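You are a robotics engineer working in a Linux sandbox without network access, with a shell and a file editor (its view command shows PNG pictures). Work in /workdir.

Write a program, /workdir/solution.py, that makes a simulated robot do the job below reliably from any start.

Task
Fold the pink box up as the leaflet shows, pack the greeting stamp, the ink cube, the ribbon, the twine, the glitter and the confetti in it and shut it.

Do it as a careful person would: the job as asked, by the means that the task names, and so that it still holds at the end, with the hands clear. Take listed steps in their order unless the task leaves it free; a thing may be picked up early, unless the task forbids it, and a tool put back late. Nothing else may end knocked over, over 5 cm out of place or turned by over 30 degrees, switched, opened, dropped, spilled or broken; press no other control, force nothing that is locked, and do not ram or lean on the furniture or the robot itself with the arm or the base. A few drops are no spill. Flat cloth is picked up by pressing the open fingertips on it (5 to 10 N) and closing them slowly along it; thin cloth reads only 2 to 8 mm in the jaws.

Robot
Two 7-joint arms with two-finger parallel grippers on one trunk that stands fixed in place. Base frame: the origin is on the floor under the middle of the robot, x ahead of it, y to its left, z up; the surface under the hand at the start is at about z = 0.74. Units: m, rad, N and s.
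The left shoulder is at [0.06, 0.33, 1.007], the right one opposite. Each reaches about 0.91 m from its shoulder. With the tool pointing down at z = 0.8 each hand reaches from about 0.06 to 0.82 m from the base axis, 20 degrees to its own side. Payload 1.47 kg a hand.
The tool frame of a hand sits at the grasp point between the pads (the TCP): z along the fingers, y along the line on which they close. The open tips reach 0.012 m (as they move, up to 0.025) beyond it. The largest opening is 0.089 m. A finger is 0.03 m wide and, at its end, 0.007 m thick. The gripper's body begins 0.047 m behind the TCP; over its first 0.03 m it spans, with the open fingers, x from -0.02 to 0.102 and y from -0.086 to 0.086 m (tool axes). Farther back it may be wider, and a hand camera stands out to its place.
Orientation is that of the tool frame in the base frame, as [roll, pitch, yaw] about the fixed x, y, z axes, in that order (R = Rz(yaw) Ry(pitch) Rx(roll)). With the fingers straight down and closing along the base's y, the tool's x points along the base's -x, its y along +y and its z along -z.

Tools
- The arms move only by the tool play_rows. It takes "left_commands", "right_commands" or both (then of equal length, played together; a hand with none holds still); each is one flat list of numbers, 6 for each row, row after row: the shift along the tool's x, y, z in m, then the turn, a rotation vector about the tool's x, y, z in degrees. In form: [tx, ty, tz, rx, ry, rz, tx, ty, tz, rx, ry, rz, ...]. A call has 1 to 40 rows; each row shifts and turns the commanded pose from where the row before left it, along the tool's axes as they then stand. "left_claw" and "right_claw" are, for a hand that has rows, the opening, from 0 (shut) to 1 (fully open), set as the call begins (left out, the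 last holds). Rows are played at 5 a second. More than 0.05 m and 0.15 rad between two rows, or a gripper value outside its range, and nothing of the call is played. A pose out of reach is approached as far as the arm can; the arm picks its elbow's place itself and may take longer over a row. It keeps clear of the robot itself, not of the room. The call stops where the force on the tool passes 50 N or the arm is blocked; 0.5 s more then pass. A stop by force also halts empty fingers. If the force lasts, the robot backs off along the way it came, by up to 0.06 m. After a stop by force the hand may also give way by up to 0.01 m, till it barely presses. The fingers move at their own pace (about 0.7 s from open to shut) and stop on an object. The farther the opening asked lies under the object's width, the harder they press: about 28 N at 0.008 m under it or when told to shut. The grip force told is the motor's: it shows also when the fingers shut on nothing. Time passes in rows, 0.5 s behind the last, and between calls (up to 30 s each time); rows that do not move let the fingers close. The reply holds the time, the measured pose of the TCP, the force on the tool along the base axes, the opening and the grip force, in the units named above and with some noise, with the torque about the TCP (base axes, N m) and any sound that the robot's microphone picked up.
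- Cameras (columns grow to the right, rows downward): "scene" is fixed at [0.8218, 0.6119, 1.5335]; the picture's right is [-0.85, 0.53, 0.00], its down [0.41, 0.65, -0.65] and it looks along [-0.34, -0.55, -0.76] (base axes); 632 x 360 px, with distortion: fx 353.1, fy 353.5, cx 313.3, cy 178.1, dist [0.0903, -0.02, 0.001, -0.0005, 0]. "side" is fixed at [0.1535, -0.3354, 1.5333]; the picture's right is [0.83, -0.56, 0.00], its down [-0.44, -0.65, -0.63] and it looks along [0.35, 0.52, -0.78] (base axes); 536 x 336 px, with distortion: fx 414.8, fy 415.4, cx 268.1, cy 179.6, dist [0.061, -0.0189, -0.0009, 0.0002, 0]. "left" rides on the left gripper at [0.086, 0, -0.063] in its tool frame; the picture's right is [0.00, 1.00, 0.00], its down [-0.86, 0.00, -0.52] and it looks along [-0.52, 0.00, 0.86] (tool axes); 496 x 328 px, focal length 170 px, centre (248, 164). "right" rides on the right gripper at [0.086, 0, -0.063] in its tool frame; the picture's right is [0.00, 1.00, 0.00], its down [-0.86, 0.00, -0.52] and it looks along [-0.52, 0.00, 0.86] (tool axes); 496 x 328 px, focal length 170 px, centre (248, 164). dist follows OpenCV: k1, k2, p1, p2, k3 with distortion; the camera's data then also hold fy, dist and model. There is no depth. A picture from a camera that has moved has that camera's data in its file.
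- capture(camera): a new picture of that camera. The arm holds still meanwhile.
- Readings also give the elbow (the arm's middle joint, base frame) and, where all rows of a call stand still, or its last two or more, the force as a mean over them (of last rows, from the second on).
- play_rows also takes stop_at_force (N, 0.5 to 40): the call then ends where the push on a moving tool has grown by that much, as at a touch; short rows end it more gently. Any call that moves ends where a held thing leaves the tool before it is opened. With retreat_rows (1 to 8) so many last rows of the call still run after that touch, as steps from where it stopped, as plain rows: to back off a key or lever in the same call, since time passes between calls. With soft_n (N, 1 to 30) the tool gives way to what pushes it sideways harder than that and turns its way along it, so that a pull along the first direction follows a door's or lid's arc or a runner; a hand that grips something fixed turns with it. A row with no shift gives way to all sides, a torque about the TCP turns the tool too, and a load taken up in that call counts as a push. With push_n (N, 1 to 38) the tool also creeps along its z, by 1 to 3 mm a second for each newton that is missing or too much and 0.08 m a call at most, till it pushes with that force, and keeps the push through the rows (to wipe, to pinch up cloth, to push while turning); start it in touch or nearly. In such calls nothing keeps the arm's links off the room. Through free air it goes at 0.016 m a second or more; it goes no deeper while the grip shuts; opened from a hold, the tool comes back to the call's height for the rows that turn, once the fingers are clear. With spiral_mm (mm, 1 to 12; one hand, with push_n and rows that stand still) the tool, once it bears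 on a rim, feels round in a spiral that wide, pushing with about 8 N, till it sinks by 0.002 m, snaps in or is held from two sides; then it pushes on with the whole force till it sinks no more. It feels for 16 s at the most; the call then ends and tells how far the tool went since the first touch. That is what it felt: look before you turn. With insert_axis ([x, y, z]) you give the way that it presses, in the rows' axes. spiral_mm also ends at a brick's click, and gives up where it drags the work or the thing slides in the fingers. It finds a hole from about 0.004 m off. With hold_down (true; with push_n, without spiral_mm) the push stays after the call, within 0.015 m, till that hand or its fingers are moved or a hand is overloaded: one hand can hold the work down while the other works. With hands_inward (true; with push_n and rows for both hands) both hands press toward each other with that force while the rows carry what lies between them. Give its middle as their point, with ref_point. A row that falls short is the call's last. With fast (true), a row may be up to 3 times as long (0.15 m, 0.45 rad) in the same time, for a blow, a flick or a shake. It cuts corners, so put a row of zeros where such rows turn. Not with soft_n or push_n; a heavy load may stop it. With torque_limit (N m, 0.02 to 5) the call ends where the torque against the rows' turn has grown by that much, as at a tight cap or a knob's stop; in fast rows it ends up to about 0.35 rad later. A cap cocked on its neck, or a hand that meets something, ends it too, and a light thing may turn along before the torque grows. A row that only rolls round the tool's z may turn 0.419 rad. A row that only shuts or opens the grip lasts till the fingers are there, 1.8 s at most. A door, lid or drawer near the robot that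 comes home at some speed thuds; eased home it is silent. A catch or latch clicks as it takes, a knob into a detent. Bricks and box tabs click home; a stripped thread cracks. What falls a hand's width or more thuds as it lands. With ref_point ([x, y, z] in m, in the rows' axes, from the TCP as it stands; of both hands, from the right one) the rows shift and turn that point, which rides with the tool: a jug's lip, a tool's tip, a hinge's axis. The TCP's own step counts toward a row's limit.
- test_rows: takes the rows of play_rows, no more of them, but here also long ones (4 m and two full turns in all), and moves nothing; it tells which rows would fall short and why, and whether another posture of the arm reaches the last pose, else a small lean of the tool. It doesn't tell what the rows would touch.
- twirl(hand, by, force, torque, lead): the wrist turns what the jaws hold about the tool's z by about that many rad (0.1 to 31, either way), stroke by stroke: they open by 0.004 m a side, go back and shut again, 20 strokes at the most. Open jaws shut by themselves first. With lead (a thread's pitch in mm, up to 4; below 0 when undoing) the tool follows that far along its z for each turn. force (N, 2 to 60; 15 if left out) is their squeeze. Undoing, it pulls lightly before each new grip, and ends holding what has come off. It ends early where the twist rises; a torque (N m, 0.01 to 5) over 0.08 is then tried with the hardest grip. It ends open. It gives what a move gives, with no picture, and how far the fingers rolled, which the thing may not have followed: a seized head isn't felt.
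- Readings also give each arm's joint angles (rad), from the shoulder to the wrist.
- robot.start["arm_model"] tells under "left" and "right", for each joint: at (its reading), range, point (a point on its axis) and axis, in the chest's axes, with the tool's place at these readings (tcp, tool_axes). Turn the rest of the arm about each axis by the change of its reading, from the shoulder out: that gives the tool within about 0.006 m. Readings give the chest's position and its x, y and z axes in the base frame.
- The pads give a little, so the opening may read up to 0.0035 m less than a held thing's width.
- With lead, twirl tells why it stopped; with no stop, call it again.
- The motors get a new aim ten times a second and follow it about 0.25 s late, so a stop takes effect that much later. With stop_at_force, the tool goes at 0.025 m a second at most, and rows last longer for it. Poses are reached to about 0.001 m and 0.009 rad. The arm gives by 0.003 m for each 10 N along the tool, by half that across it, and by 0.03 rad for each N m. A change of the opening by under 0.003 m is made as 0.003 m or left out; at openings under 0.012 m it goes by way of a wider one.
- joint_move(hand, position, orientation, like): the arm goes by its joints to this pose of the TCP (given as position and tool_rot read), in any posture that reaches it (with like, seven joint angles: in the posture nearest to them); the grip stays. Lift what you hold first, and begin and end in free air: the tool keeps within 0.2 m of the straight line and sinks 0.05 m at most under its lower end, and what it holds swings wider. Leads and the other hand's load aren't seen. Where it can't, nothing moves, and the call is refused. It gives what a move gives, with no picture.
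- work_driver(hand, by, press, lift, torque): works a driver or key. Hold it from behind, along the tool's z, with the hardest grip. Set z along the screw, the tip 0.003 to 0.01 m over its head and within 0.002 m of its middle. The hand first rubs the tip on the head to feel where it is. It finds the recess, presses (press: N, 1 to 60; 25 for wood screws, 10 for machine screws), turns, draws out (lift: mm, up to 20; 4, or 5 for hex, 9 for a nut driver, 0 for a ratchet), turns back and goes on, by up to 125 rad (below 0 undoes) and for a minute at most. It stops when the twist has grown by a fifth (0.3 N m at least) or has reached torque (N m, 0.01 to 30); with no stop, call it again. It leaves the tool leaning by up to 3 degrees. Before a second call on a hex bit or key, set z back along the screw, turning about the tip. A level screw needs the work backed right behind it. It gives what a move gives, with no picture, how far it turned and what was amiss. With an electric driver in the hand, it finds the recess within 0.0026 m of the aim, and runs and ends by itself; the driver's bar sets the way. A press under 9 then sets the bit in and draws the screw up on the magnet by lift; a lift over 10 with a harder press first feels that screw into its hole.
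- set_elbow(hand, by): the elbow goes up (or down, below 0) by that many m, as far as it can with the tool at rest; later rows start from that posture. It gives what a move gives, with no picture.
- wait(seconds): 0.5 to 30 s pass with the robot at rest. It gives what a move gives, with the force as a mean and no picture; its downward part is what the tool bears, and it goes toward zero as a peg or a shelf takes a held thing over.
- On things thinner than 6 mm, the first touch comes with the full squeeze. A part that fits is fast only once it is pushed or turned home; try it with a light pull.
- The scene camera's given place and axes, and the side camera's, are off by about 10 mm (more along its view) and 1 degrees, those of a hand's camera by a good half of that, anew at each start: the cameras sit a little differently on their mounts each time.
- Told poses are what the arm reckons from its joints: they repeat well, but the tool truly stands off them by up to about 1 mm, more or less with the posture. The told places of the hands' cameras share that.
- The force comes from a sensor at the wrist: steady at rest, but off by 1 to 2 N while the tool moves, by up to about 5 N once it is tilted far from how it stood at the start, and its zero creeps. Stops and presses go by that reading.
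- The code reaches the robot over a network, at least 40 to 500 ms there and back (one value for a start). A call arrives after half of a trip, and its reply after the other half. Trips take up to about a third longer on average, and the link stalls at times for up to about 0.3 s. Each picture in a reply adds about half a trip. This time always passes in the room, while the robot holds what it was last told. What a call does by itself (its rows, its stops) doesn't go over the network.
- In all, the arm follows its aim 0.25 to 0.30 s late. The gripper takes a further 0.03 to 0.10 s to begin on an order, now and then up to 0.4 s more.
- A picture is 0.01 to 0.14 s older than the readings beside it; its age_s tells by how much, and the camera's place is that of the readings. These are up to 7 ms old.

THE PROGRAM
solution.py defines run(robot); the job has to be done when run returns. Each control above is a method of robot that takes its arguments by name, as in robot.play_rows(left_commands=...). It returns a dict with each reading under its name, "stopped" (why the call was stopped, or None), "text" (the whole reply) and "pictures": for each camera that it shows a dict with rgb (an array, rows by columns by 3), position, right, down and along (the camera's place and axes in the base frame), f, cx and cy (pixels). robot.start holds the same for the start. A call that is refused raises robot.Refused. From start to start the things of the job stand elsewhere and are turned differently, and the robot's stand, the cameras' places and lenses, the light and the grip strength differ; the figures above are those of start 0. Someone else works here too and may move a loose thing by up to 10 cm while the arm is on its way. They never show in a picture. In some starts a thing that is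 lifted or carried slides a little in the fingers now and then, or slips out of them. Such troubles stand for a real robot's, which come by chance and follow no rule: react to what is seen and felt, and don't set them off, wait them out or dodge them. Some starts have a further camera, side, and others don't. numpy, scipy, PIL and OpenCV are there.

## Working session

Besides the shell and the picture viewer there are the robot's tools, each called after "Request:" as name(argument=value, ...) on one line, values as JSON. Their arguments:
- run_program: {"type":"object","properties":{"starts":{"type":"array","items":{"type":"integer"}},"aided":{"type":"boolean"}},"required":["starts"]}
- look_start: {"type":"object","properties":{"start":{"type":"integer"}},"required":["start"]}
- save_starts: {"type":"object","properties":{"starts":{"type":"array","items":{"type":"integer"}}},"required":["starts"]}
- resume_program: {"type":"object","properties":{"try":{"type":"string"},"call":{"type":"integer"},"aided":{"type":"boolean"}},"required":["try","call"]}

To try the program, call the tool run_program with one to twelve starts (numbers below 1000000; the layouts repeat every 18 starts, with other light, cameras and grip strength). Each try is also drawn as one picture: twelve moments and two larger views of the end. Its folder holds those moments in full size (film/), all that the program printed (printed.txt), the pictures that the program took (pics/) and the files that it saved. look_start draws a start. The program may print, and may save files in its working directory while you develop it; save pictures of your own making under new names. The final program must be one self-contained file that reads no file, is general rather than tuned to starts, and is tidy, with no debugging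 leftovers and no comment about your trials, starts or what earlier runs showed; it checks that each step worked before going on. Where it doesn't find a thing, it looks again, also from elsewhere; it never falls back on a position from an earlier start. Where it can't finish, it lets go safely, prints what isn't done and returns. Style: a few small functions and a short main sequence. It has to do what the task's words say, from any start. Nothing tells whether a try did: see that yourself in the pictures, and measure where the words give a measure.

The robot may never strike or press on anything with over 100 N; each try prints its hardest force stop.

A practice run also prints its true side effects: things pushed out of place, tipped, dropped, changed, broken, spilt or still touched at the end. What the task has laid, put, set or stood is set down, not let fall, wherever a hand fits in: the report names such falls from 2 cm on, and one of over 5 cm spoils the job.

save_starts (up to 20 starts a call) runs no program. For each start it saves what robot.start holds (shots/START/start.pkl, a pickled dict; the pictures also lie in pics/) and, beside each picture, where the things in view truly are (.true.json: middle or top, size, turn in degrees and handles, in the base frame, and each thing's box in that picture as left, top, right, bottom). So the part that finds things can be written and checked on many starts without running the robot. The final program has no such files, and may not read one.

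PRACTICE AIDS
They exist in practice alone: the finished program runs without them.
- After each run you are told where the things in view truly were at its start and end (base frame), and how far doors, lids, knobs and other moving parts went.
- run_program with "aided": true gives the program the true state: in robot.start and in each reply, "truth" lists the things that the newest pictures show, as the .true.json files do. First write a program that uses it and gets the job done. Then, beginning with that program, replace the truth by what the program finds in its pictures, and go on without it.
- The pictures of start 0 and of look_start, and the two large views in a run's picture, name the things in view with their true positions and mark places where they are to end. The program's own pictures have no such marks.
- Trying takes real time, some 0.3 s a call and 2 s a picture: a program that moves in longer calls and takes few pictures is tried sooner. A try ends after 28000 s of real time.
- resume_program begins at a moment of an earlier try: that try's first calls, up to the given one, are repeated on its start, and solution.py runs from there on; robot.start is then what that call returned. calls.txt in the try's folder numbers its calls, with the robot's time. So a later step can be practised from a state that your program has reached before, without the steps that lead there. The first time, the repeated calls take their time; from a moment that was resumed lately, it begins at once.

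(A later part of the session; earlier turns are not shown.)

```bash
cd /workdir; cat src/g_pack.py src/h_shut.py src/i_main.py
```

```text
# ---------------------------------------------------------------- the supplies

# name: (width in the jaws, length, turns that look alike, colour of the top, place in the box)
ITEMS = {'greeting stamp': (28, 44, 180, (-0.1, 0.2), (4, -22)),
         'ink cube': (34, 34, 90, (0.6, -0.4), (-4, 27)),
         'ribbon': (48, 48, 0, (-0.05, 0.4), (-59, -22)),
         'twine': (48, 48, 0, (-0.5, 0.2), (59, 27)),
         'glitter': (40, 40, 0, (-0.03, 0.16), (63, -22)),
         'confetti': (40, 40, 0, (-0.03, 0.16), (-63, 27))}
WHITE = np.array([0.13, -0.25])
ITEM_HEIGHT, BOARD_HEIGHT = 19, 8


def top_kernels(name, yaw):
    """Masks for an item's top: its face, and its rim weighted by the direction in which that runs."""
    width, length, symmetry = ITEMS[name][:3]
    dx, dy = np.indices((61, 61)) - 30.
    if symmetry:
        u, v = np.abs(dx * cos(yaw) + dy * sin(yaw)) - length / 2, np.abs(dy * cos(yaw) - dx * sin(yaw)) - width / 2
        border = 1.5 * (name == 'greeting stamp')  # its printed border shows even on wood of its own colour
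        outside, normal = np.maximum(u, v) + border, yaw + 90 * (v > u)
    else:
        outside, normal = np.hypot(dx, dy) - width / 2, heading([dx, dy])
    rim, face = np.exp(-outside ** 2), outside < 2
    return face / face.sum(), rim * cos(2 * normal) / rim.sum(), rim * sin(2 * normal) / rim.sum()


def locate(view, mounts, name, middle, radius, height, others=()):
    """The best match near `middle` for an item whose top is that high: its score, place and yaw."""
    offsets = np.indices((2 * radius + 61,) * 2).transpose(1, 2, 0) - radius - 30.
    grid = np.insert(offsets + middle[:2], 2, TABLE_Z + height, 2)
    colours = view.sample(np.dstack([view.magenta, -view.blue - 0.65 * view.magenta]), grid, mounts) - WHITE
    picture = np.dstack([view.sample(np.log(view.rgb + 25.), grid, mounts), colours[..., 0]])
    gx, gy = np.gradient(cv2.GaussianBlur(picture, (0, 0), 1), axis=(0, 1))
    strength = (gx ** 2 + gy ** 2).sum(2) + 0.07 ** 2
    edges = (gx ** 2 - gy ** 2).sum(2) / strength, 2 * (gx * gy).sum(2) / strength
    symmetry, tint = ITEMS[name][2], np.array(ITEMS[name][3])
    seen = cv2.filter2D(colours, -1, top_kernels(name, 0)[0])
    pale = tint @ tint < 0.04  # the jars of glitter and confetti, which are handled alike
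    depth = np.clip(seen @ tint / (tint @ tint), -0.15 if pale else 0.5, 1.3)  # glare washes the colour out
    penalty = np.linalg.norm(seen - depth[..., None] * tint, axis=2) * (2 if pale else 1)
    penalty += (np.linalg.norm(offsets, axis=2) > radius)
    for place in others:
        penalty += np.linalg.norm((grid - place)[..., :2], axis=2) < 20
    matches = []
    for yaw in range(0, symmetry or 1, 4):
        score = sum(cv2.filter2D(e, -1, k) for e, k in zip(edges, top_kernels(name, yaw)[1:])) - penalty
        matches.append((score.max(), grid[np.unravel_index(score.argmax(), score.shape)], yaw))
    return max(matches, key=lambda match: match[0])


def in_box(rig, place):
    return (np.abs(rig.local((place, np.eye(3)))[0][:2]) < [101, 66]).all()


def packed_places(rig):
    return [rig.world((np.array([*ITEMS[name][4], 0]), np.eye(3)))[0] for name in rig.packed]


def sight(rig, view, name, middle, radius):
    """The item's place (the middle of its top) and yaw, or None. How high its top is depends on where it lies."""
    _, place, _ = locate(view, rig.box, name, middle, radius, BOARD_HEIGHT + ITEM_HEIGHT, packed_places(rig))
    floor = 3 if in_box(rig, place) else BOARD_HEIGHT * (rig.table.room(place)[0] < 6)
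    score, place, yaw = locate(view, rig.box, name, place, 10, floor + ITEM_HEIGHT, packed_places(rig))
    return (place, yaw) if score > 0.5 else None


def overlooking(rig, point, turn, height=210):
    """A pose of the right hand for a look at point, the camera `turn` from the arm's heading."""
    arm = (point - SHOULDER[RIGHT]) * [1, 1, 0]
    camera, reach = heading(arm) + turn, np.linalg.norm(arm)
    over = SHOULDER[RIGHT] + arm * np.clip(reach, 330, 660) / reach + 25 * rot(Z, camera) @ X
    return rig.local(tip_at([*over[:2], TABLE_Z + height], tool(camera)))


def find_item(rig, name):
    """Look over the board, the box and the table between them; note every loose item that is seen."""
    board, box = rig.table.board, box_frame(rig.box)[0]
    for turn in (110, 20):
        for point in (board, box, (board + box) / 2):
            rig.travel({RIGHT: overlooking(rig, point, turn)}, {RIGHT: FULL_OPENING})
            view = rig.view(RIGHT)
            for item in ITEMS.keys() - rig.packed:
                rig.loose[item] = sight(rig, view, item, point, 150) or rig.loose.get(item)
            if rig.loose[name]:
                return
    raise Failed(f'the {name} was not found')


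def plan_grasp(rig, name):
    """The width and the hand's orientation that keep it clear of its neighbours and within reach."""
    (place, yaw), (width, length, symmetry) = rig.loose[name], ITEMS[name][:3]
    arm = (place - SHOULDER[RIGHT])[:2]
    lean = max(np.linalg.norm(arm) - 690, 0) / 4.5
    things = packed_places(rig) + [seen[0] for item, seen in rig.loose.items() if seen and item != name]
    card = np.vstack(box_slabs(rig.box))

    def gap(points, obstacles):
        return np.linalg.norm((points[:, None] - np.reshape(obstacles, (-1, 3)))[..., :2], axis=2).min(initial=999)

    options = []
    for turn in range(0, 360, 90 if symmetry else 15):
        camera, jaws = yaw + turn, length if turn % 180 else width
        wrist, R = wrap(camera - heading(arm)), tool(camera)
        fingers = place + np.array(list(product((-14, 0, 14), (jaws / 2 + 14, -jaws / 2 - 14), [0]))) @ R.T
        body = place + np.array([(105, 0, 0), (0, 70, 0), (0, -70, 0)]) @ R.T
        cramped = [32 - gap(fingers, things), 12 - gap(fingers, card[card[:, 2] > TABLE_Z + 10]),
                   40 - gap(body, card[card[:, 2] > TABLE_Z + 60]), 25 - rig.table.room(body)[1].min()]
        cost = (np.maximum(cramped, 0).sum() + abs(wrist - 90) / 30 + (jaws - width) / 8
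                + 100 * (abs(wrist) > 150) + 3 * lean * (1 - abs(cos(wrist))))
        tilt = -np.clip(lean / cos(wrist), -18, 18) if abs(cos(wrist)) > 0.4 else 0
        options.append((cost, jaws, camera - rig.box['yaw'], tilt))
    return min(options)[1:]


def pick_up(rig, name):
    """Take the item from above. Tells the width and the hand's tilt, or None if it has to be found anew."""
    for _ in range(3):
        width, camera, tilt = plan_grasp(rig, name)
        place, yaw = rig.loose[name]
        top = rig.local((place, np.eye(3)))[0]
        rig.travel({RIGHT: tip_at([*top[:2], 100], tool(camera, tilt, camera), width)}, {RIGHT: width + 40})
        seen = rig.loose[name] = sight(rig, rig.view(RIGHT), name, place, 80)
        if not seen:
            return None
        if np.linalg.norm(seen[0] - place) < 15 and abs(wrap(4 * (seen[1] - yaw))) < 30:
            break
    top, R = rig.local((seen[0], np.eye(3)))[0], tool(camera, tilt, camera)
    opening = width + (10 if in_box(rig, place) else 20)

    def tips(z):
        return tip_at([*top[:2], z + 15 * sin(abs(tilt))], R, opening)

    rig.loose[name] = None
    rig.go(RIGHT, [tips(90), tips(top[2] + (32 if in_box(rig, place) else 8))], opening)
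    if not rig.go(RIGHT, [tips(top[2] - 12)], step=4, stop_at_force=3) and rig.touch(RIGHT, tips(-5)) < 20:
        rig.nudge(RIGHT, (tip_length(width) - tip_length(opening) + 2.5) * Z)
        rig.grip(RIGHT, width - 8)
        if abs(rig.opening(RIGHT) - width) < 5:
            return width, tilt
        rig.grip(RIGHT, opening)
    rig.go(RIGHT, [tips(100)])
    return None


def put_in(rig, name, width, tilt):
    """Carry the item low over the side wall and set it down in its place. Tells whether it got there."""
    R, (x, y) = tool(270, tilt, 270), ITEMS[name][4]

    def at(x, y, z):
        return tip_at([x, y, z + 15 * sin(abs(tilt))], R, width)

    def held():
        return rig.opening(RIGHT) > width - 5

    p, Q = rig.pose(RIGHT)
    rig.go(RIGHT, [(np.array([*p[:2], at(0, 0, 62)[0][2]]), Q)])
    if p[0] > 150 and held():
        rig.travel({RIGHT: at(190, np.clip(p[1], -30, 10), 62)})
    if held():
        rig.approach({RIGHT: at(x, y, 62)})
        rig.go(RIGHT, [at(x, y, 62)])
    for aside in np.sign(y) * np.array([0, 6, -6, 12, -12]):  # it may have slid in the jaws
        if not held():
            return False
        if not rig.go(RIGHT, [at(x, y + aside, 55), at(x, y + aside, 16)], step=4, stop_at_force=3):
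            rig.touch(RIGHT, at(x, y + aside, -3))
            arrived = held()
            rig.grip(RIGHT, width + 7)
            rig.go(RIGHT, [at(x, y + aside, 90), at(190, 0, 100)])
            return arrived
        rig.go(RIGHT, [at(x, y + aside, 62)])
    raise Failed(f'there is no room for the {name}')


def pack_item(rig, name):
    for _ in range(8):
        if not rig.loose.get(name):
            find_item(rig, name)
        grasp, rig.parted = pick_up(rig, name), None
        if grasp and put_in(rig, name, *grasp):
            rig.packed.add(name)
            rig.box['packed'] = 1
            return
        if rig.parted is not None:
            rig.loose[name] = rig.parted, 0
    raise Failed(f'the {name} could not be packed')


def pack(rig):
    rig.travel({LEFT: tip_at([-200, 60, 200], tool(90, 10, 180))})
    for name in ITEMS:
        pack_item(rig, name)


# ---------------------------------------------------------------- shutting the lid

def on_lid(angle, along, inside=0):
    """(y, z) of a point of the lid, which has been turned by `angle` on the upright back wall."""
    return np.array([66.6 - along * sin(angle) - inside * cos(angle), 48.6 + along * cos(angle) - inside * sin(angle)])


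def bring_lid_down(rig):
    """The left hand's open jaws bring the lid over; the right hand backs the box, then tucks the flap in."""
    def right(y, z):
        return tip_at([0, y, z], rot(X, 25) @ tool(270), along=-15)

    def left(y, z, lean):
        Q = rot(X, -lean)
        return tip_at(np.array([0, y, z]) + 7 * Q @ Y, Q @ tool(180), 69, -Y)

    def raising(a, gap=0):
        lean = np.interp(a, [35, 90], [6, 35])
        return left(68.1 + 171 * cos(a) + gap - 22 * sin(lean), 171 * sin(a) - 22 * cos(lean), lean)

    def lowering(a):
        return left(*on_lid(a, np.interp(a, [0, 60], [100, 72]), -1.5), np.interp(a, [0, 40, 68], [35, 35, 26]))

    def tucking(a):
        r = 28 - (a - 45) / 20
        return right(*on_lid(68, 122.9 + r * cos(a) + 1.5 * sin(a), r * sin(a) - 1.5 * cos(a)))

    rig.approach({LEFT: left(225, 170, 0), RIGHT: right(-75, 130)}, {LEFT: 69, RIGHT: 0},
                 {'back wall': [rig.box['back wall']]})
    start = min(rig.box['back wall'], 60)
    rig.go(RIGHT, [right(-75, 130), right(-75, 40), right(-68.5, 40)])
    rig.go(LEFT, [left(235, 170, 0), raising(start, 22)])
    rig.go(LEFT, [raising(a) for a in np.linspace(start, 90, 12)])
    way = [lowering(a) for a in (*range(15, 61, 5), 64, 68)]
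    rig.go(LEFT, way)
    rig.box['back wall'] = 90
    rig.look([RIGHT], {'lid': (68, 42)})
    if rig.box['lid'] < 55:  # a wing has caught on a side
        rig.go(LEFT, [*way[::-1], raising(90), raising(60), left(225, 170, 0)])
        return
    rig.go(RIGHT, [right(-100, 45), right(-100, 95), *(tucking(a) for a in range(45, 111, 5))])
    rig.nudge(RIGHT, [0, 8, 1] * np.ones(3), rows=3)
    rig.nudge(LEFT, -10 * Z, rows=3)
    rig.nudge(RIGHT, -30 * Y + 10 * Z, rows=3)
    rig.nudge(LEFT, -14 * Z, rows=5)
    rig.dwell(2)
    rig.nudge(LEFT, 5 * Y + 20 * Z, rows=4)
    rig.move({LEFT: [tip_at([0, 100, 190], tool(180))], RIGHT: [right(-120, 170)]})


def shut_lid(rig):
    for _ in range(3):
        bring_lid_down(rig)
        rig.look(HANDS, {'back wall': (88, 88, 48, 35), 'lid': (90, 65, 26, 0), 'flap': (90, 60, 60, 60)})
        if rig.box['lid'] > 82:
            return
    raise Failed('the lid does not stay shut')


# ---------------------------------------------------------------- the job

STEPS = {'find the flat box': survey,
         'move it into place': place_blank,
         'fold the left side': lambda rig: fold_side(rig, LEFT),
         'fold the right side': lambda rig: fold_side(rig, RIGHT),
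         'start the front crease': start_front_crease,
         'roll the front wall over': roll_front,
         'lock the front wall': lock_front,
         'raise the back wall': raise_back_wall,
         'crease the wings and the flap': crease_lid,
         'set the tray down': set_tray_down,
         'pack the supplies': pack,
         'shut the lid': shut_lid}


def let_go(rig, hand):
    """Set down what the hand carries, open it and lift it clear."""
    rig.aim[hand] = rig.measured(hand)
    if rig.opening(hand) > 20 and rig.last[hand + '_finger_force'] > 5:
        rig.nudge(hand, -rig.pose(hand)[0][2] * Z, step=1.5, stop_at_force=3)
    rig.let_up(hand, rig.opening(hand) + 12)


def run(robot):
    rig, to_do = Rig(robot), list(STEPS)
    try:
        while to_do:
            STEPS[to_do[0]](rig)
            to_do.pop(0)
        print('The box is folded, packed and shut.')
    except Failed as reason:
        print(f'Stopped, as {reason}. Not done: {", ".join(to_do)}.')
        for hand in HANDS:
            with suppress(Failed):
                let_go(rig, hand)
```

```bash
cd /workdir; cat src/a_geom.py src/b_model.py src/c_sight.py
```

```text
"""Fold the pink mailer box, pack the six craft supplies in it and shut the lid.

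Lengths are in mm, angles in degrees. The box frame has its origin on the table under the middle of
the box's base, x towards its right side and y towards its lid.
"""
import re
from contextlib import suppress
from itertools import product

import cv2
import numpy as np
from scipy.spatial.transform import Rotation

X, Y, Z = np.eye(3)
LEFT, RIGHT = HANDS = ('left', 'right')
SIGN = {LEFT: -1, RIGHT: 1}
SHOULDER = {LEFT: np.array([60, 330, 1007.]), RIGHT: np.array([60, -330, 1007.])}
TABLE_Z = 740
FULL_OPENING = 88.8


class Failed(Exception):
    """A step that could not be done."""


# ---------------------------------------------------------------- geometry

def sin(a):
    return np.sin(np.radians(a))


def cos(a):
    return np.cos(np.radians(a))


def wrap(a):
    return (a + 180) % 360 - 180


def heading(v):
    return np.degrees(np.arctan2(v[1], v[0]))


def rot(axis, a):
    return Rotation.from_rotvec(np.asarray(axis) * np.radians(a)).as_matrix()


def tool(camera, lean=0, towards=0):
    """Fingers down, the camera on the side `camera`, the wrist leaning `towards` a heading."""
    return rot([-sin(towards), cos(towards), 0], lean) @ rot(Z, camera) @ np.diag([1., -1, -1])


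def tip_length(opening):
    """How far the fingertips reach beyond the TCP."""
    return np.sqrt(55 ** 2 - (opening / 2 - 8.9) ** 2) - 30


def tip_at(point, R, opening=0, finger=None, along=0):
    """The pose with the fingertips' middle at point, or the pad edge of the finger on that side."""
    side = 0 if finger is None else np.sign(R[:, 1] @ finger)
    return np.asarray(point, float) - R @ [along, side * opening / 2, tip_length(opening)], R


def shifted(pose, by):
    return pose[0] + by, pose[1]


def backed(pose, by):
    return pose[0] - by * pose[1][:, 2], pose[1]


def turned(pose, pivot, axis, a):
    Q = rot(axis, a)
    return pivot + Q @ (pose[0] - pivot), Q @ pose[1]


# ---------------------------------------------------------------- the box

def mirrored(outline):
    return [(-x, y) for x, y in outline]


def strip(half0, y0, half1, y1):
    return [(-half0, y0), (half0, y0), (half1, y1), (-half1, y1)]


def blank_panels():
    """name: (parent, outward direction, the hinge's distance from the middle, flat outline)."""
    panels = {
        'base': (None, Y, 0, strip(101.5, -66.6, 101.5, 66.6)),
        'front wall': ('base', -Y, 66.6, strip(102, -66.6, 102, -113.8)),
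        'wall top': ('front wall', -Y, 113.8, strip(98.5, -113.8, 98.5, -120.4)),
        'inner wall': ('wall top', -Y, 120.4, strip(98.5, -120.4, 96, -165)),
        'back wall': ('base', Y, 66.6, strip(102, 66.6, 102, 113.7)),
        'lid': ('back wall', Y, 113.7, strip(97.5, 113.7, 97.5, 236.6)),
        'flap': ('lid', Y, 236.6, strip(92, 236.6, 80.5, 275.2))}
    right = {
        'side': [(101.5, -63.3), (149, -63.3), (149, 63.3), (101.5, 63.3)],
        'front ear': [(104, -63.3), (146.7, -63.3), (146.7, -103), (137, -122.3), (104, -122.3)],
        'back ear': [(104, 63.3), (146.7, 63.3), (146.7, 97.5), (137, 117.5), (104, 117.5)],
        'wing': [(97.5, 119), (110, 124.5), (120, 134.6), (135.7, 161), (135.7, 215.5), (97.5, 230.5)],
        'tab': [(37, -165), (75, -165), (70, -168), (42, -168)]}
    for hand, s in SIGN.items():
        hinges = {'side': ('base', s * X, 101.5), 'front ear': (hand + ' side', -Y, 63.3),
                  'back ear': (hand + ' side', Y, 63.3), 'wing': ('lid', s * X, 97.5),
                  'tab': ('inner wall', -Y, 165)}
        for part, outline in right.items():
            panels[f'{hand} {part}'] = hinges[part] + (outline if s > 0 else mirrored(outline),)
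    return panels


def rim_points(outline, spacing=15):
    corners = np.array(outline, float)
    return np.vstack([np.linspace(p, q, int(np.linalg.norm(q - p) / spacing) + 1, endpoint=False)
                      for p, q in zip(corners, np.roll(corners, -1, 0))])


PANELS = blank_panels()
SLABS = {name: np.vstack([np.insert(rim_points(panel[3]), 2, z, 1) for z in (0, 3)])
         for name, panel in PANELS.items()}
BACK_HINGE = np.array([0, 66.6, 0])
PLACE = ['x', 'y', 'yaw']


def box_frame(box):
    return np.array([box['x'], box['y'], TABLE_Z]), rot(Z, box['yaw'])


def box_slabs(box):
    """Points on each panel, in the base frame. `box` holds its place and its hinges' angles."""
    origin, B = box_frame(box)
    t, R = turned((np.zeros(3), np.eye(3)), BACK_HINGE, X, -box['back wall'] * box['on lid'])
    placed = {None: (origin + B @ t, B @ R)}
    for name, (parent, out, distance, _) in PANELS.items():
        t, R = turned((np.zeros(3), np.eye(3)), out * distance + 1.5 * Z, (out[1], -out[0], 0), box[name])
        placed[name] = placed[parent][0] + placed[parent][1] @ t, placed[parent][1] @ R
    return [placed[name][0] + SLABS[name] @ placed[name][1].T for name in PANELS]


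# ---------------------------------------------------------------- sight

GRID_CORNER = np.array([100, -500])


def table_grid():
    """Points of the table's plane, 5 mm apart."""
    return np.insert(np.indices((180, 240)).transpose(1, 2, 0) * 5. + GRID_CORNER, 2, TABLE_Z, 2)


def grid_cell(points):
    return np.clip(np.round((points[..., :2] - GRID_CORNER) / 5), 0, [179, 239]).astype(np.int32)


def commonest(colours):
    """The most frequent yellowish colour: that of the table."""
    counts, *edges = np.histogram2d(*colours.reshape(-1, 2).T, bins=50, range=[(-0.4, 0.1), (0.17, 0.67)])
    peak = np.unravel_index(cv2.GaussianBlur(counts, (0, 0), 1.5).argmax(), counts.shape)
    return np.array([edge[i] + 0.005 for edge, i in zip(edges, peak)], np.float32)


class View:
    """A picture, sorted into pink card, background and what may hide either."""

    def __init__(self, camera, picture, table=None):
        self.camera, self.rgb = camera, picture['rgb']
        self.position = np.array(picture['position']) * 1000
        self.axes = np.array([picture[k] for k in ('right', 'down', 'along')]).T
        self.focal = np.array([picture['f'], picture.get('fy', picture['f'])])
        self.centre = np.array([picture['cx'], picture['cy']])
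        self.dist = np.array(picture.get('dist', np.zeros(5)), float)
        rgb = cv2.GaussianBlur(self.rgb.astype(np.float32), (0, 0), 0.7) + 3
        r, g, b = np.log(rgb).transpose(2, 0, 1)
        colour, self.bright = np.dstack([r + b - 2 * g, g - b]), rgb.max(2)
        self.table = commonest(self.sample(colour, table_grid()[40:120, :220], {})) if table is None else table
        self.magenta, yellow = (colour - self.table).transpose(2, 0, 1)
        self.blue = -yellow - 0.65 * self.magenta  # zero for wood, pink card and any blend of the two
        self.pink = np.clip((self.magenta - 0.13) / 0.25, 0, 1)
        other = ((self.blue > 0.1) & (self.magenta < 0.28)) | (self.bright < 48) | (self.bright > 256)
        down, right = (np.indices(other.shape) - self.centre[::-1, None, None]) / self.focal[0]
        other |= down > 0.6 + 0.4 * right ** 6  # the gripper's own body
        other = cv2.morphologyEx(other.astype(np.uint8), cv2.MORPH_OPEN, np.ones((3, 3)))
        self.known = 1 - cv2.dilate(other, np.ones((7, 7))).astype(np.float32)

    def placed(self, mounts):
        """The camera's place and axes, corrected for how it sits on its mount."""
        error = [mounts.get((self.camera, i), 0) for i in range(6)]
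        return self.position + self.axes @ error[:3], self.axes @ rot(error[3:], 1)

    def project(self, points, mounts):
        """Pixels of base-frame points, and which of them lie before the camera."""
        position, axes = self.placed(mounts)
        q = (points - position) @ axes
        xy = q[..., :2] / np.maximum(q[..., 2:], 15)
        r2 = np.minimum((xy ** 2).sum(-1, keepdims=True), 2)
        return xy * (1 + self.dist[0] * r2 + self.dist[1] * r2 ** 2) * self.focal + self.centre, q[..., 2] > 15

    def on_plane(self, pixels, height, mounts):
        """Where the pixels' rays meet the level plane that high above the table."""
        position, axes = self.placed(mounts)
        xy = ((pixels - self.centre) / self.focal).reshape(-1, 1, 2)
        rays = np.insert(cv2.undistortPoints(xy, np.eye(3), self.dist)[:, 0], 2, 1, 1) @ axes.T
        return position + rays * (TABLE_Z + height - position[2]) / np.minimum(rays[:, 2:], -0.05)

    def sample(self, image, points, mounts):
        """The image's values at a grid of base-frame points; 0 outside the picture."""
        pixels, ahead = self.project(points, mounts)
        pixels[~ahead] = -10
        return cv2.remap(image.astype(np.float32), pixels.astype(np.float32), None, cv2.INTER_LINEAR)

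    def silhouette(self, slabs, mounts, scale=4):
        h, w = self.pink.shape
        pixels, ahead = self.project(np.vstack(slabs), mounts)
        pixels = np.round(((pixels + 0.5) * scale - 0.5) * 16).astype(np.int32)
        canvas = np.zeros((h * scale, w * scale), np.uint8)
        cuts = np.cumsum([len(s) for s in slabs])[:-1]
        for points, seen in zip(np.split(pixels, cuts), np.split(ahead, cuts)):
            if seen.sum() > 2:
                cv2.fillConvexPoly(canvas, cv2.convexHull(points[seen]), 255, shift=4)
        return cv2.resize(canvas, (w, h), interpolation=cv2.INTER_AREA).astype(np.float32) / 255


def telling(view, box):
    """The pixels that tell card from background: those not hidden by the hands or by what is packed."""
    if not box['packed']:
        return view.known
    origin, B = box_frame(box)
    contents = origin + np.array(list(product((-88, 88), (-50, 55), (3, 24)))) @ B.T
    return view.known * np.maximum(1 - view.silhouette([contents], box, 1), view.pink)


def blurred(image, sigma):
    step = max(1, int(sigma / 1.5))
    small = cv2.resize(image, None, fx=1 / step, fy=1 / step, interpolation=cv2.INTER_AREA)
    return cv2.GaussianBlur(small, (0, 0), sigma / step).ravel()


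def largest_patch(mask):
    mask = cv2.morphologyEx(mask.astype(np.uint8), cv2.MORPH_OPEN, np.ones((3, 3)))
    count, labels, stats, _ = cv2.connectedComponentsWithStats(mask)
    return (labels == 1 + stats[1:, cv2.CC_STAT_AREA].argmax()).astype(np.uint8) if count > 1 else mask


def misfit(views, box):
    """The share of the box's outline region that the pictures contradict."""
    slabs, wrong, area = box_slabs(box), 0, 1
    for view in views:
        drawn = view.silhouette(slabs, box, 1)
        near = cv2.dilate(drawn, np.ones((41, 41))) * telling(view, box)
        wrong += (np.abs(drawn - view.pink) * near).sum()
        area += (np.maximum(drawn, view.pink) * near).sum()
    return wrong / area if area > 1500 else 1


def fit(views, box, spreads, blurs=(6, 3, 1.5, 1.5)):
    """Adjust the entries of `box` named in `spreads`, so that its outline matches the pictures."""
    box, keys = dict(box), list(spreads)
    start, prior = np.array([box.get(k, 0) for k in keys], float), 1 / np.array(list(spreads.values())) ** 2
    steps = [(1 if k[1] < 3 else 0.25) if isinstance(k, tuple) else {'x': 1, 'y': 1, 'yaw': 0.5}.get(k, 2)
             for k in keys]
    values = start.copy()
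    for sigma in blurs:
        H, g = np.diag(prior), prior * (start - values)
        nudged = [{**box, k: v + s} for k, v, s in zip(keys, values, steps)]
        slabs = box_slabs(box)
        moved = [slabs if isinstance(k, tuple) else box_slabs(b) for k, b in zip(keys, nudged)]
        for view in views:
            drawn, known = view.silhouette(slabs, box), telling(view, box)
            error = blurred((view.pink - drawn) * known, sigma)
            J = np.zeros((len(keys), len(error)))
            for i, k in enumerate(keys):
                if not isinstance(k, tuple) or k[0] == view.camera:
                    J[i] = blurred((view.silhouette(moved[i], nudged[i]) - drawn) * known, sigma) / steps[i]
            weight = 1 / (1 + (error / 0.15) ** 2) ** (1 if sigma > 2 else 2)
            H += (J * weight) @ J.T
            g += (J * weight) @ error
        values += np.linalg.solve(H, g)
        box.update(zip(keys, values))
    return box


def search(views, box, turns):
    """Lay the box over the largest pink patch, trying it turned by each of `turns`."""
    view = max(views, key=lambda v: (v.pink * v.known).sum())

    def middle(mask):
        m = cv2.moments(mask)
        return view.on_plane(np.array([m['m10'], m['m01']]) / max(m['m00'], 1), 0, box)[0]

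    seen = middle(largest_patch((view.pink > 0.5) * view.known))
    tries = []
    for turn in turns:
        guess = {**box, 'x': seen[0], 'y': seen[1], 'yaw': box['yaw'] + turn}
        for _ in range(4):
            shift = seen - middle(view.silhouette(box_slabs(guess), guess, 1) * view.known)
            guess.update(x=guess['x'] + shift[0], y=guess['y'] + shift[1])
        tries.append(guess)
    best = sorted(tries, key=lambda b: misfit(views, b))[:3]
    loose = {'x': 100, 'y': 100, 'yaw': 30}
    return min((fit(views, b, loose, (12, 12, 6, 6, 3)) for b in best), key=lambda b: misfit(views, b))


class Table:
    """Where the table's front edge runs, and how far each place is from the board and the leaflet."""

    def __init__(self, views, box):
        grid = table_grid()

        def votes(test):
            return sum(v.sample(test(v) & (v.bright > 48), grid, box) > 0.5 for v in views)

        taken = np.zeros(grid.shape[:2], np.uint8)
        board = largest_patch(votes(lambda v: (v.blue > 0.27) & (v.magenta < 0.2)) >= 2)
        if board.any():
            cv2.fillConvexPoly(board, cv2.boxPoints(cv2.minAreaRect(cv2.findNonZero(board))).round().astype(int), 1)
        for slab in box_slabs(box):
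            cv2.fillConvexPoly(taken, cv2.convexHull(grid_cell(slab)[:, ::-1].copy()), 1)
        wood = votes(lambda v: (v.magenta < 0.06) & (v.blue < 0.1))
        tall = (wood == 0) & (grid[..., 0] > 600) & (cv2.dilate(taken | board, np.ones((5, 5))) == 0)
        tall = cv2.morphologyEx(tall.astype(np.uint8), cv2.MORPH_OPEN, np.ones((5, 5)))
        self.to_board, self.to_tall = (5 * np.minimum(cv2.distanceTransform(1 - m, cv2.DIST_L2, 5), 99)
                                       for m in (board, tall))
        self.board = grid[board > 0].mean(0) if board.any() else None
        colours = np.hstack([v.sample(np.log(v.rgb + 8.), grid[:80, 80:200], box) for v in views])
        colours = np.ma.masked_less(colours, 2)
        steps = np.ma.median(np.abs(colours[4:] - colours[:-4]).sum(2), 1).filled(0)
        self.edge = grid[2 + steps.argmax(), 0, 0]

    def room(self, points):
        """Distances of the points from the board, from anything tall and from the table's edge."""
        i, j = np.moveaxis(grid_cell(points), -1, 0)
        return self.to_board[i, j], self.to_tall[i, j], points[..., 0] - self.edge
```

```bash
cd /workdir; cat src/d_rig.py src/e_place.py
```

```text
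# ---------------------------------------------------------------- the arms

POSTURE = {LEFT: [-0.5, -0.3, 0.4, 2.2, 0.1, 1.1], RIGHT: [0, 0.5, 0.9, 1.7, -0.4, 1.2]}


def wrist_angle(hand, pose):
    """The camera's heading from the arm's own; the wrist can't turn through 180."""
    return wrap(heading(pose[1][:, 0]) - heading(pose[0] - SHOULDER[hand]))


def within_reach(hand, pose):
    """The pose, drawn in towards the shoulder if the arm is too short for it."""
    wrist = pose[0] - 247 * pose[1][:, 2] - SHOULDER[hand]
    level = np.linalg.norm(wrist[:2])
    excess = level - 76 - np.sqrt(640 ** 2 - wrist[2] ** 2)
    return shifted(pose, -wrist * [1, 1, 0] * max(excess, 0) / level)


def turn_between(R, Q):
    return Rotation.from_matrix(R.T @ Q).as_rotvec()


def in_rows(start, waypoints, step):
    """Cut the way into rows. Each waypoint holds a pose for every moving hand."""
    rows, before = [], np.zeros((len(start), 3))
    for goal in waypoints:
        shifts = np.array([q - p for (p, _), (q, _) in zip(start, goal)])
        turns = np.array([turn_between(R, Q) for (_, R), (_, Q) in zip(start, goal)])
        lengths, speeds = np.linalg.norm(shifts, axis=1), np.linalg.norm(before, axis=1)
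        count = int(max(lengths.max() / step, np.linalg.norm(turns, axis=1).max() / 0.145) - 1e-6) + 1
        if ((speeds > 14) & ((before * shifts).sum(1) < 0.7 * speeds * lengths)).any():
            rows.append(start)  # a pause, so that the corner isn't cut
        rows += [[(p + shift * i / count, R @ Rotation.from_rotvec(turn * i / count).as_matrix())
                  for (p, R), shift, turn in zip(start, shifts, turns)] for i in range(1, count + 1)]
        start, before = goal, shifts / count
    return rows


class Rig:
    """The robot, moved in the box frame, and what is known of the box."""

    def __init__(self, robot):
        self.robot, self.last = robot, robot.start
        self.box = dict.fromkeys([*PANELS, *PLACE, 'on lid', 'packed'], 0)
        self.table, self.colours, self.pressing, self.clicks = None, {}, {}, 0
        self.loose, self.packed, self.parted = {}, set(), None
        self.aim = {hand: self.measured(hand) for hand in HANDS}

    def measured(self, hand):
        return (np.array(self.last[hand + '_position']) * 1000,
                Rotation.from_euler('xyz', self.last[hand + '_tool_rot']).as_matrix())

    def local(self, pose):
        origin, B = box_frame(self.box)
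        return B.T @ (pose[0] - origin), B.T @ pose[1]

    def world(self, pose):
        origin, B = box_frame(self.box)
        return origin + B @ pose[0], B @ pose[1]

    def pose(self, hand):
        return self.local(self.aim[hand])

    def opening(self, hand):
        return self.last[hand + '_grip_width'] * 1000

    def force(self, hand):
        return box_frame(self.box)[1].T @ self.last[hand + '_force']

    def call(self, name, **arguments):
        try:
            self.last = getattr(self.robot, name)(**arguments)
        except self.robot.Refused as refusal:
            raise Failed(f'a move was refused ({refusal})') from None
        heard = re.search('heard:.*', self.last['text'])
        self.clicks += heard[0].count('click') if heard else 0

    def play(self, hands, rows, openings, options):
        for i, hand in enumerate(hands):
            numbers = []
            for q, Q in (row[i] for row in rows):
                p, R = self.aim[hand]
                numbers += [*(R.T @ (q - p) / 1000), *np.degrees(turn_between(R, Q))]
                self.aim[hand] = q, Q
            options = {**options, hand + '_commands': [float(n) for n in numbers]}
            if openings.get(hand) is not None:
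                options[hand + '_claw'] = float(np.clip(openings[hand] / FULL_OPENING, 0, 1))
        self.call('play_rows', **options)
        if self.last['stopped']:
            self.aim.update({hand: self.measured(hand) for hand in hands})
        return self.last['stopped']

    def move(self, ways, openings=None, step=45, **options):
        """Take the hands through their lists of poses together. Tells whether a touch ended it."""
        hands, length = list(ways), max(len(way) for way in ways.values())
        waypoints = [[self.world(way[min(i, len(way) - 1)]) for way in ways.values()] for i in range(length)]
        rows = in_rows([self.aim[hand] for hand in hands], waypoints, step)
        while rows:
            stopped = self.play(hands, rows[:40], openings or {}, options)
            if not stopped:
                rows = rows[40:]
            elif 'left the tool' in stopped:
                self.parted = self.aim[hands[-1]][0]
                done = int(re.search(r'row (\d+)', stopped)[1])
                rows = in_rows([self.aim[hand] for hand in hands], rows[min(done, len(rows) - 1):], step)
            elif 'stop_at_force' in options:
                return True
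            else:
                raise Failed(f'a move was stopped ({stopped})')
        for hand in hands:
            if np.linalg.norm(self.measured(hand)[0] - self.aim[hand][0]) > 35:
                self.aim[hand] = self.measured(hand)
                raise Failed(f'the {hand} hand did not get where it should')
        return False

    def go(self, hand, way, opening=None, **options):
        return self.move({hand: way}, {hand: opening}, **options)

    def nudge(self, hand, by, opening=None, rows=2, **options):
        way = [shifted(self.pose(hand), by * (i + 1) / rows) for i in range(rows)]
        return self.go(hand, way, opening, **options)

    def grip(self, hand, opening):
        self.nudge(hand, 0 * Z, opening, 3)

    def dwell(self, seconds):
        self.call('wait', seconds=seconds)

    def travel(self, goals, openings=None):
        """Through free air: up to the goal's height, then across, the wrist turning the way it can."""
        ways = {}
        for hand, (q, Q) in goals.items():
            p, R = self.pose(hand)
            ends = self.aim[hand], self.world((q, Q))
            turn = wrist_angle(hand, ends[1]) - wrist_angle(hand, ends[0]) + wrap(
                heading(ends[1][0] - SHOULDER[hand]) - heading(ends[0][0] - SHOULDER[hand]))
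            top = max(p[2], q[2])
            p, over = np.array([*p[:2], top]), np.array([*q[:2], top])
            halfway = [((p + over) / 2, tool(heading(R[:, 0]) + turn / 2))] if abs(turn) > 120 else []
            way = [(p, R), *halfway, (over, Q)]
            ways[hand] = [self.local(within_reach(hand, self.world(pose))) for pose in way] + [(q, Q)]
        self.move(ways, openings)
        self.aim.update({hand: self.measured(hand) for hand in goals})

    def jump(self, hand, pose, posture=None):
        """Go by the joints, to set the elbow and the wrist anew."""
        p, R = self.world(pose)
        like = [*(posture or POSTURE[hand]), -SIGN[hand] * np.radians(wrist_angle(hand, (p, R)))]
        self.call('joint_move', hand=hand, position=(p / 1000).tolist(), like=[float(q) for q in like],
                  orientation=Rotation.from_matrix(R).as_euler('xyz').tolist())
        self.aim[hand] = self.measured(hand)

    def touch(self, hand, pose, force=2):
        """Go down towards pose until the hand meets something; how far above pose that is."""
        if not self.go(hand, [pose], step=1.5, stop_at_force=force):
            raise Failed(f'the {hand} hand found nothing under it')
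        return self.pose(hand)[0][2] - pose[0][2]

    def bear_down(self, hand, force=28):
        """Hold down what the fingers touch. The arm gives outwards under load, so it aims inwards."""
        inwards = (self.local((SHOULDER[hand], np.eye(3)))[0] - self.pose(hand)[0]) * [1, 1, 0]
        self.pressing[hand] = (inwards * (2 / np.linalg.norm(inwards) + 0.009) - 12.6 * Z) * force / 28
        self.nudge(hand, self.pressing[hand], rows=3)
        self.keep_pushing(hand, force)

    def keep_pushing(self, hand, force):
        self.nudge(hand, 0 * Z, rows=3, push_n=force, hold_down=True,
                   insert_axis=(self.pose(hand)[1].T @ -Z).tolist())

    def let_up(self, hand, opening=None):
        if hand in self.pressing:
            self.nudge(hand, 3 * Z - self.pressing.pop(hand), rows=3)
        if opening:
            self.grip(hand, opening)
        self.nudge(hand, 25 * Z)
        self.aim[hand] = self.measured(hand)
        self.nudge(hand, 60 * Z)

    def view(self, camera):
        view = View(camera, self.robot.capture(camera=camera)['pictures'][camera], self.colours.get(camera))
        self.colours[camera] = view.table
        return view

    def look(self, hands, angles=None):
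        """Update the box's place, and the hinges for which `angles` lists the possible cases, the likeliest first.

        Tells how far the box was from where it was thought to be.
        """
        angles, before, views = angles or {}, self.box, [self.view(hand) for hand in hands]
        cases = [{**before, **dict(zip(angles, values))} for values in zip(*angles.values())] or [before]

        def refined(boxes):
            costs = [misfit(views, box) + 0.002 * (i > 0) for i, box in enumerate(boxes)]
            spreads = {'x': 5, 'y': 5, 'yaw': 2, **dict.fromkeys(angles, 8)}
            return fit(views, boxes[np.argmin(costs)], spreads, (6, 6, 3, 3, 1.5, 1.5))

        box = refined(cases)
        if misfit(views, box) > 0.06:
            moved = refined([search(views, case, (-20, 0, 20)) for case in cases])
            box = moved if misfit(views, moved) < 0.8 * misfit(views, box) else box
        if misfit(views, box) > 0.18:
            raise Failed('the box does not look as it should')
        self.box = box
        return np.hypot(box['x'] - before['x'], box['y'] - before['y']) + 2 * abs(box['yaw'] - before['yaw'])

    def approach(self, goals, openings=None, angles=None):
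        """Travel to poses over the box and look from there; follow the box if it has been moved."""
        for _ in range(4):
            self.travel(goals, openings)
            if self.look(list(goals), angles) < 10:
                return
        raise Failed('the box keeps moving')


# ---------------------------------------------------------------- finding the blank and making room for it

SURVEY = [{LEFT: (400, 300, 1120, 200), RIGHT: (400, -50, 1100, 180)},
          {LEFT: (450, 220, 1000, 270), RIGHT: (500, -150, 1000, 90)},
          {LEFT: (550, 320, 1020, 0), RIGHT: (520, 0, 1020, 0)},
          {LEFT: (500, 400, 1070, 80), RIGHT: (480, 60, 960, -80)}]
MOUNTS = {(hand, i): 6 if i < 3 else 0.6 for hand in HANDS for i in range(6)}
MIDDLE = np.array([0, 45, 0])

# What a stage needs: the place that suits the arms, the front line that must lie on the table, and
# the right half of the outline that the card and the fingers sweep.
FOLDING = (462, 187, -86), -105, [(105, -185), (175, -125), (175, 120), (145, 220), (90, 290), (0, 290)]
ON_LID = (393, 187, -86), 40, [(115, -75), (115, 60), (165, 170), (165, 220), (150, 315), (0, 325)]
PACKING = (405, 180, -86), -78, [(115, -75), (115, 120), (110, 280), (0, 290)]


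def survey_poses(rig, station):
    return {hand: rig.local((np.array(at[:3], float), tool(at[3]))) for hand, at in SURVEY[station].items()}


def survey(rig):
    """Find the blank and its surroundings, and how the cameras sit on the hands."""
    for hand, pose in survey_poses(rig, 0).items():
        rig.jump(hand, pose)
    for _ in range(3):
        views = []
        for station in range(len(SURVEY)):
            rig.travel(survey_poses(rig, station))
            views += [rig.view(hand) for hand in HANDS]
        box = search(views[:2], rig.box, range(0, 360, 20))
        box = fit(views, box, {'x': 50, 'y': 50, 'yaw': 10, **MOUNTS}, (6, 6, 3, 3, 1.5, 1.5, 1.5))
        if misfit(views, box) < 0.05:
            rig.box, rig.table = {**box, 'yaw': wrap(box['yaw'] + 86) - 86}, Table(views, box)
            if rig.table.board is not None:
                return
    raise Failed('the flat box or the board with the supplies was not found')


def on_table(places, points):
    """Box-frame points in the base frame, for any array of places (x, y, yaw)."""
    x, y, yaw = np.moveaxis(np.asarray(places, float)[..., None], -2, 0)
    u, v = np.asarray(points, float).T[:2]
    return np.stack([x + u * cos(yaw) - v * sin(yaw), y + u * sin(yaw) + v * cos(yaw)], -1)


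def place_of(box):
    return np.array([box[k] for k in PLACE])


def place_cost(table, stage, places):
    ideal, front, half = stage
    board, tall, _ = table.room(on_table(places, rim_points(half + mirrored(half)[::-1])))
    edge = table.room(on_table(places, [(-102, front), (102, front)]))[2]
    cramped = np.maximum(10 - np.minimum(board, tall), 0).max(-1) + np.maximum(-edge, 0).max(-1)
    return (((places - np.array(ideal)) / [30, 25, 7]) ** 2).sum(-1) + 4 * cramped


def best_place(table, stage):
    places = np.array(list(product(range(330, 520, 5), range(150, 320, 5), range(-94, -68, 2))))
    return places[place_cost(table, stage, places).argmin()]


def about(places, point):
    """Places told by another point of the box instead of its origin."""
    return np.concatenate([on_table(places, [point])[..., 0, :], places[..., 2:]], -1)


def slide_way(start, ends, count):
    """Places along straight strokes, the blank turning about its middle."""
    start, ends = about(start, MIDDLE), about(ends, MIDDLE)
    return about(start + (ends - start)[..., None, :] * np.linspace(0, 1, count)[:, None], -MIDDLE)


def edge_grips():
    """Pairs of opposite points on the blank's edge, the left hand's first."""
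    pairs = [((-149, y), (149, y)) for y in (20, -40)] + [((x, -165), (x, 275)) for x in (-15, 15)]
    return [np.array(pair[::order], float) for pair in pairs for order in (1, -1)]


def stance_suits(table, hand, grip, stance, way):
    """For each stroke, whether the hand can follow its point of the grip."""
    (mine, other), (side, lean) = grip[::-SIGN[hand]], stance
    out = (mine - other) / np.linalg.norm(mine - other)
    across = np.array([-out[1], out[0]])
    finger = on_table(way, [mine + out * a + across * b for a in (0, 16) for b in (-15, 15)])
    body = on_table(way, [mine + out * 55, mine + across * (side * 105 + lean), mine - across * side * 40])
    wrists = on_table(way, [mine + out * 7 + across * 260 * sin(lean), other]) - SHOULDER[hand][:2]
    arm, neighbour = np.moveaxis(wrists, -2, 0)
    reach = np.linalg.norm(arm, axis=-1)
    nearest = arm * np.clip((arm * neighbour).sum(-1) / reach ** 2, 0, 1)[..., None]
    bearing = heading(np.moveaxis(arm, -1, 0))
    uncrossed = SIGN[hand] * wrap(heading(np.moveaxis(neighbour, -1, 0)) - bearing) > 0
    board, _, edge = table.room(finger)
    return ((board.min(-1) > 6) & (edge.min(-1) > 5) & (table.room(body)[1].min(-1) > 15)
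            & (reach > 230) & (reach < 695) & (np.abs(wrap(way[..., 2] + heading(side * across) - bearing)) < 145)
            & uncrossed & (np.linalg.norm(neighbour - nearest, axis=-1) > 165)).all(-1)


def plan_stroke(table, start, goal):
    """The two-handed stroke that brings the blank nearest to goal: its end, grip and stances."""
    offsets = product(range(-120, 121, 20), range(-40, 201, 20), np.linspace(0, start[2] - goal[2], 13))
    ends = about(about(goal, MIDDLE) + np.array(list(offsets)), -MIDDLE)
    hull = cv2.convexHull(np.vstack(list(SLABS.values()))[:, :2].astype(np.float32))[:, 0]
    room = np.minimum(*table.room(on_table(slide_way(start, ends, 13), rim_points(hull, 30)))[:2]).min(-1)
    ends = ends[(room >= np.minimum(room[:, :1] - 2, 15)).all(1)]
    ways, miss = slide_way(start, ends, 13), np.linalg.norm((ends - goal) * [1, 1, 8], axis=1)
    stances, best, least = [(side, lean) for lean in (0, 16, -16) for side in (1, -1)], None, np.inf
    for grip in edge_grips():
        suits = np.array([[stance_suits(table, hand, grip, s, ways) for s in stances] for hand in HANDS])
        misses = np.where(suits.any(1).all(0), miss, np.inf)
        if misses.min(initial=np.inf) < least - 1:
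            least, i = misses.min(), misses.argmin()
            best = ends[i], grip, {hand: stances[k] for hand, k in zip(HANDS, suits[..., i].argmax(1))}
    if least > np.linalg.norm((start - goal) * [1, 1, 8]) - 5:
        raise Failed('there is no room to move the flat box')
    return best


def moved_to(rig, pose, place):
    """A box-frame pose, carried along as the box goes to another place."""
    origin, B = box_frame(dict(zip(PLACE, place)))
    return rig.local((origin + B @ pose[0], B @ pose[1]))


def slide_blank(rig, end, grip, stances):
    """Clamp the blank's edges between the outer pads of both hands and slide it, the fingers off the table."""
    points = dict(zip(HANDS, np.insert(grip, 2, 0, 1)))
    across = (points[RIGHT] - points[LEFT]) / np.linalg.norm(grip[1] - grip[0])

    def beside(hand, gap, z):
        out, (side, lean) = SIGN[hand] * across, stances[hand]
        R = rot(np.cross(Z, out), 6) @ tool(heading(out) + 90 * side, lean, heading(out) + 90)
        return tip_at(points[hand] + out * gap + (z + 15 * sin(abs(lean))) * Z, R, 44, out)

    rig.travel({hand: beside(hand, 7, 110) for hand in HANDS}, dict.fromkeys(HANDS, 44))
    if rig.look(HANDS) > 10:
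        return
    rig.move({hand: [beside(hand, 7, z) for z in (110, 14, 7)] for hand in HANDS})
    floor = {hand: rig.touch(hand, beside(hand, 7, -4)) - 5 for hand in HANDS}

    def both(*way, **options):
        rig.move({hand: [beside(hand, gap, floor[hand] + z) for gap, z in way] for hand in HANDS}, **options)

    both((7, 0), (-5, 0), (-5, 0), (-5, 0), (-5, 4), step=3)
    if (rig.force(RIGHT) - rig.force(LEFT)) @ across > 4:
        start = place_of(rig.box)
        way = slide_way(start, end, int(np.abs((end - start) / [12, 12, 3]).max()) + 3)
        rig.move({hand: [moved_to(rig, beside(hand, -5, floor[hand] + 4), p) for p in way] for hand in HANDS})
        rig.box.update(zip(PLACE, end))
    both((-2, 2), (6, 2), (6, 130))


def place_blank(rig):
    """Bring the blank to where both hands can work on it, its front towards the robot."""
    for _ in range(9):
        goal, here = best_place(rig.table, FOLDING), place_of(rig.box)
        if place_cost(rig.table, FOLDING, here) < place_cost(rig.table, FOLDING, goal) + 1.5 or (
                np.abs(here - goal) < [6, 6, 2]).all():
            return
        slide_blank(rig, *plan_stroke(rig.table, here, goal))
        rig.travel(survey_poses(rig, 2))
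        rig.look(HANDS)
    raise Failed('the flat box could not be moved into place')
```

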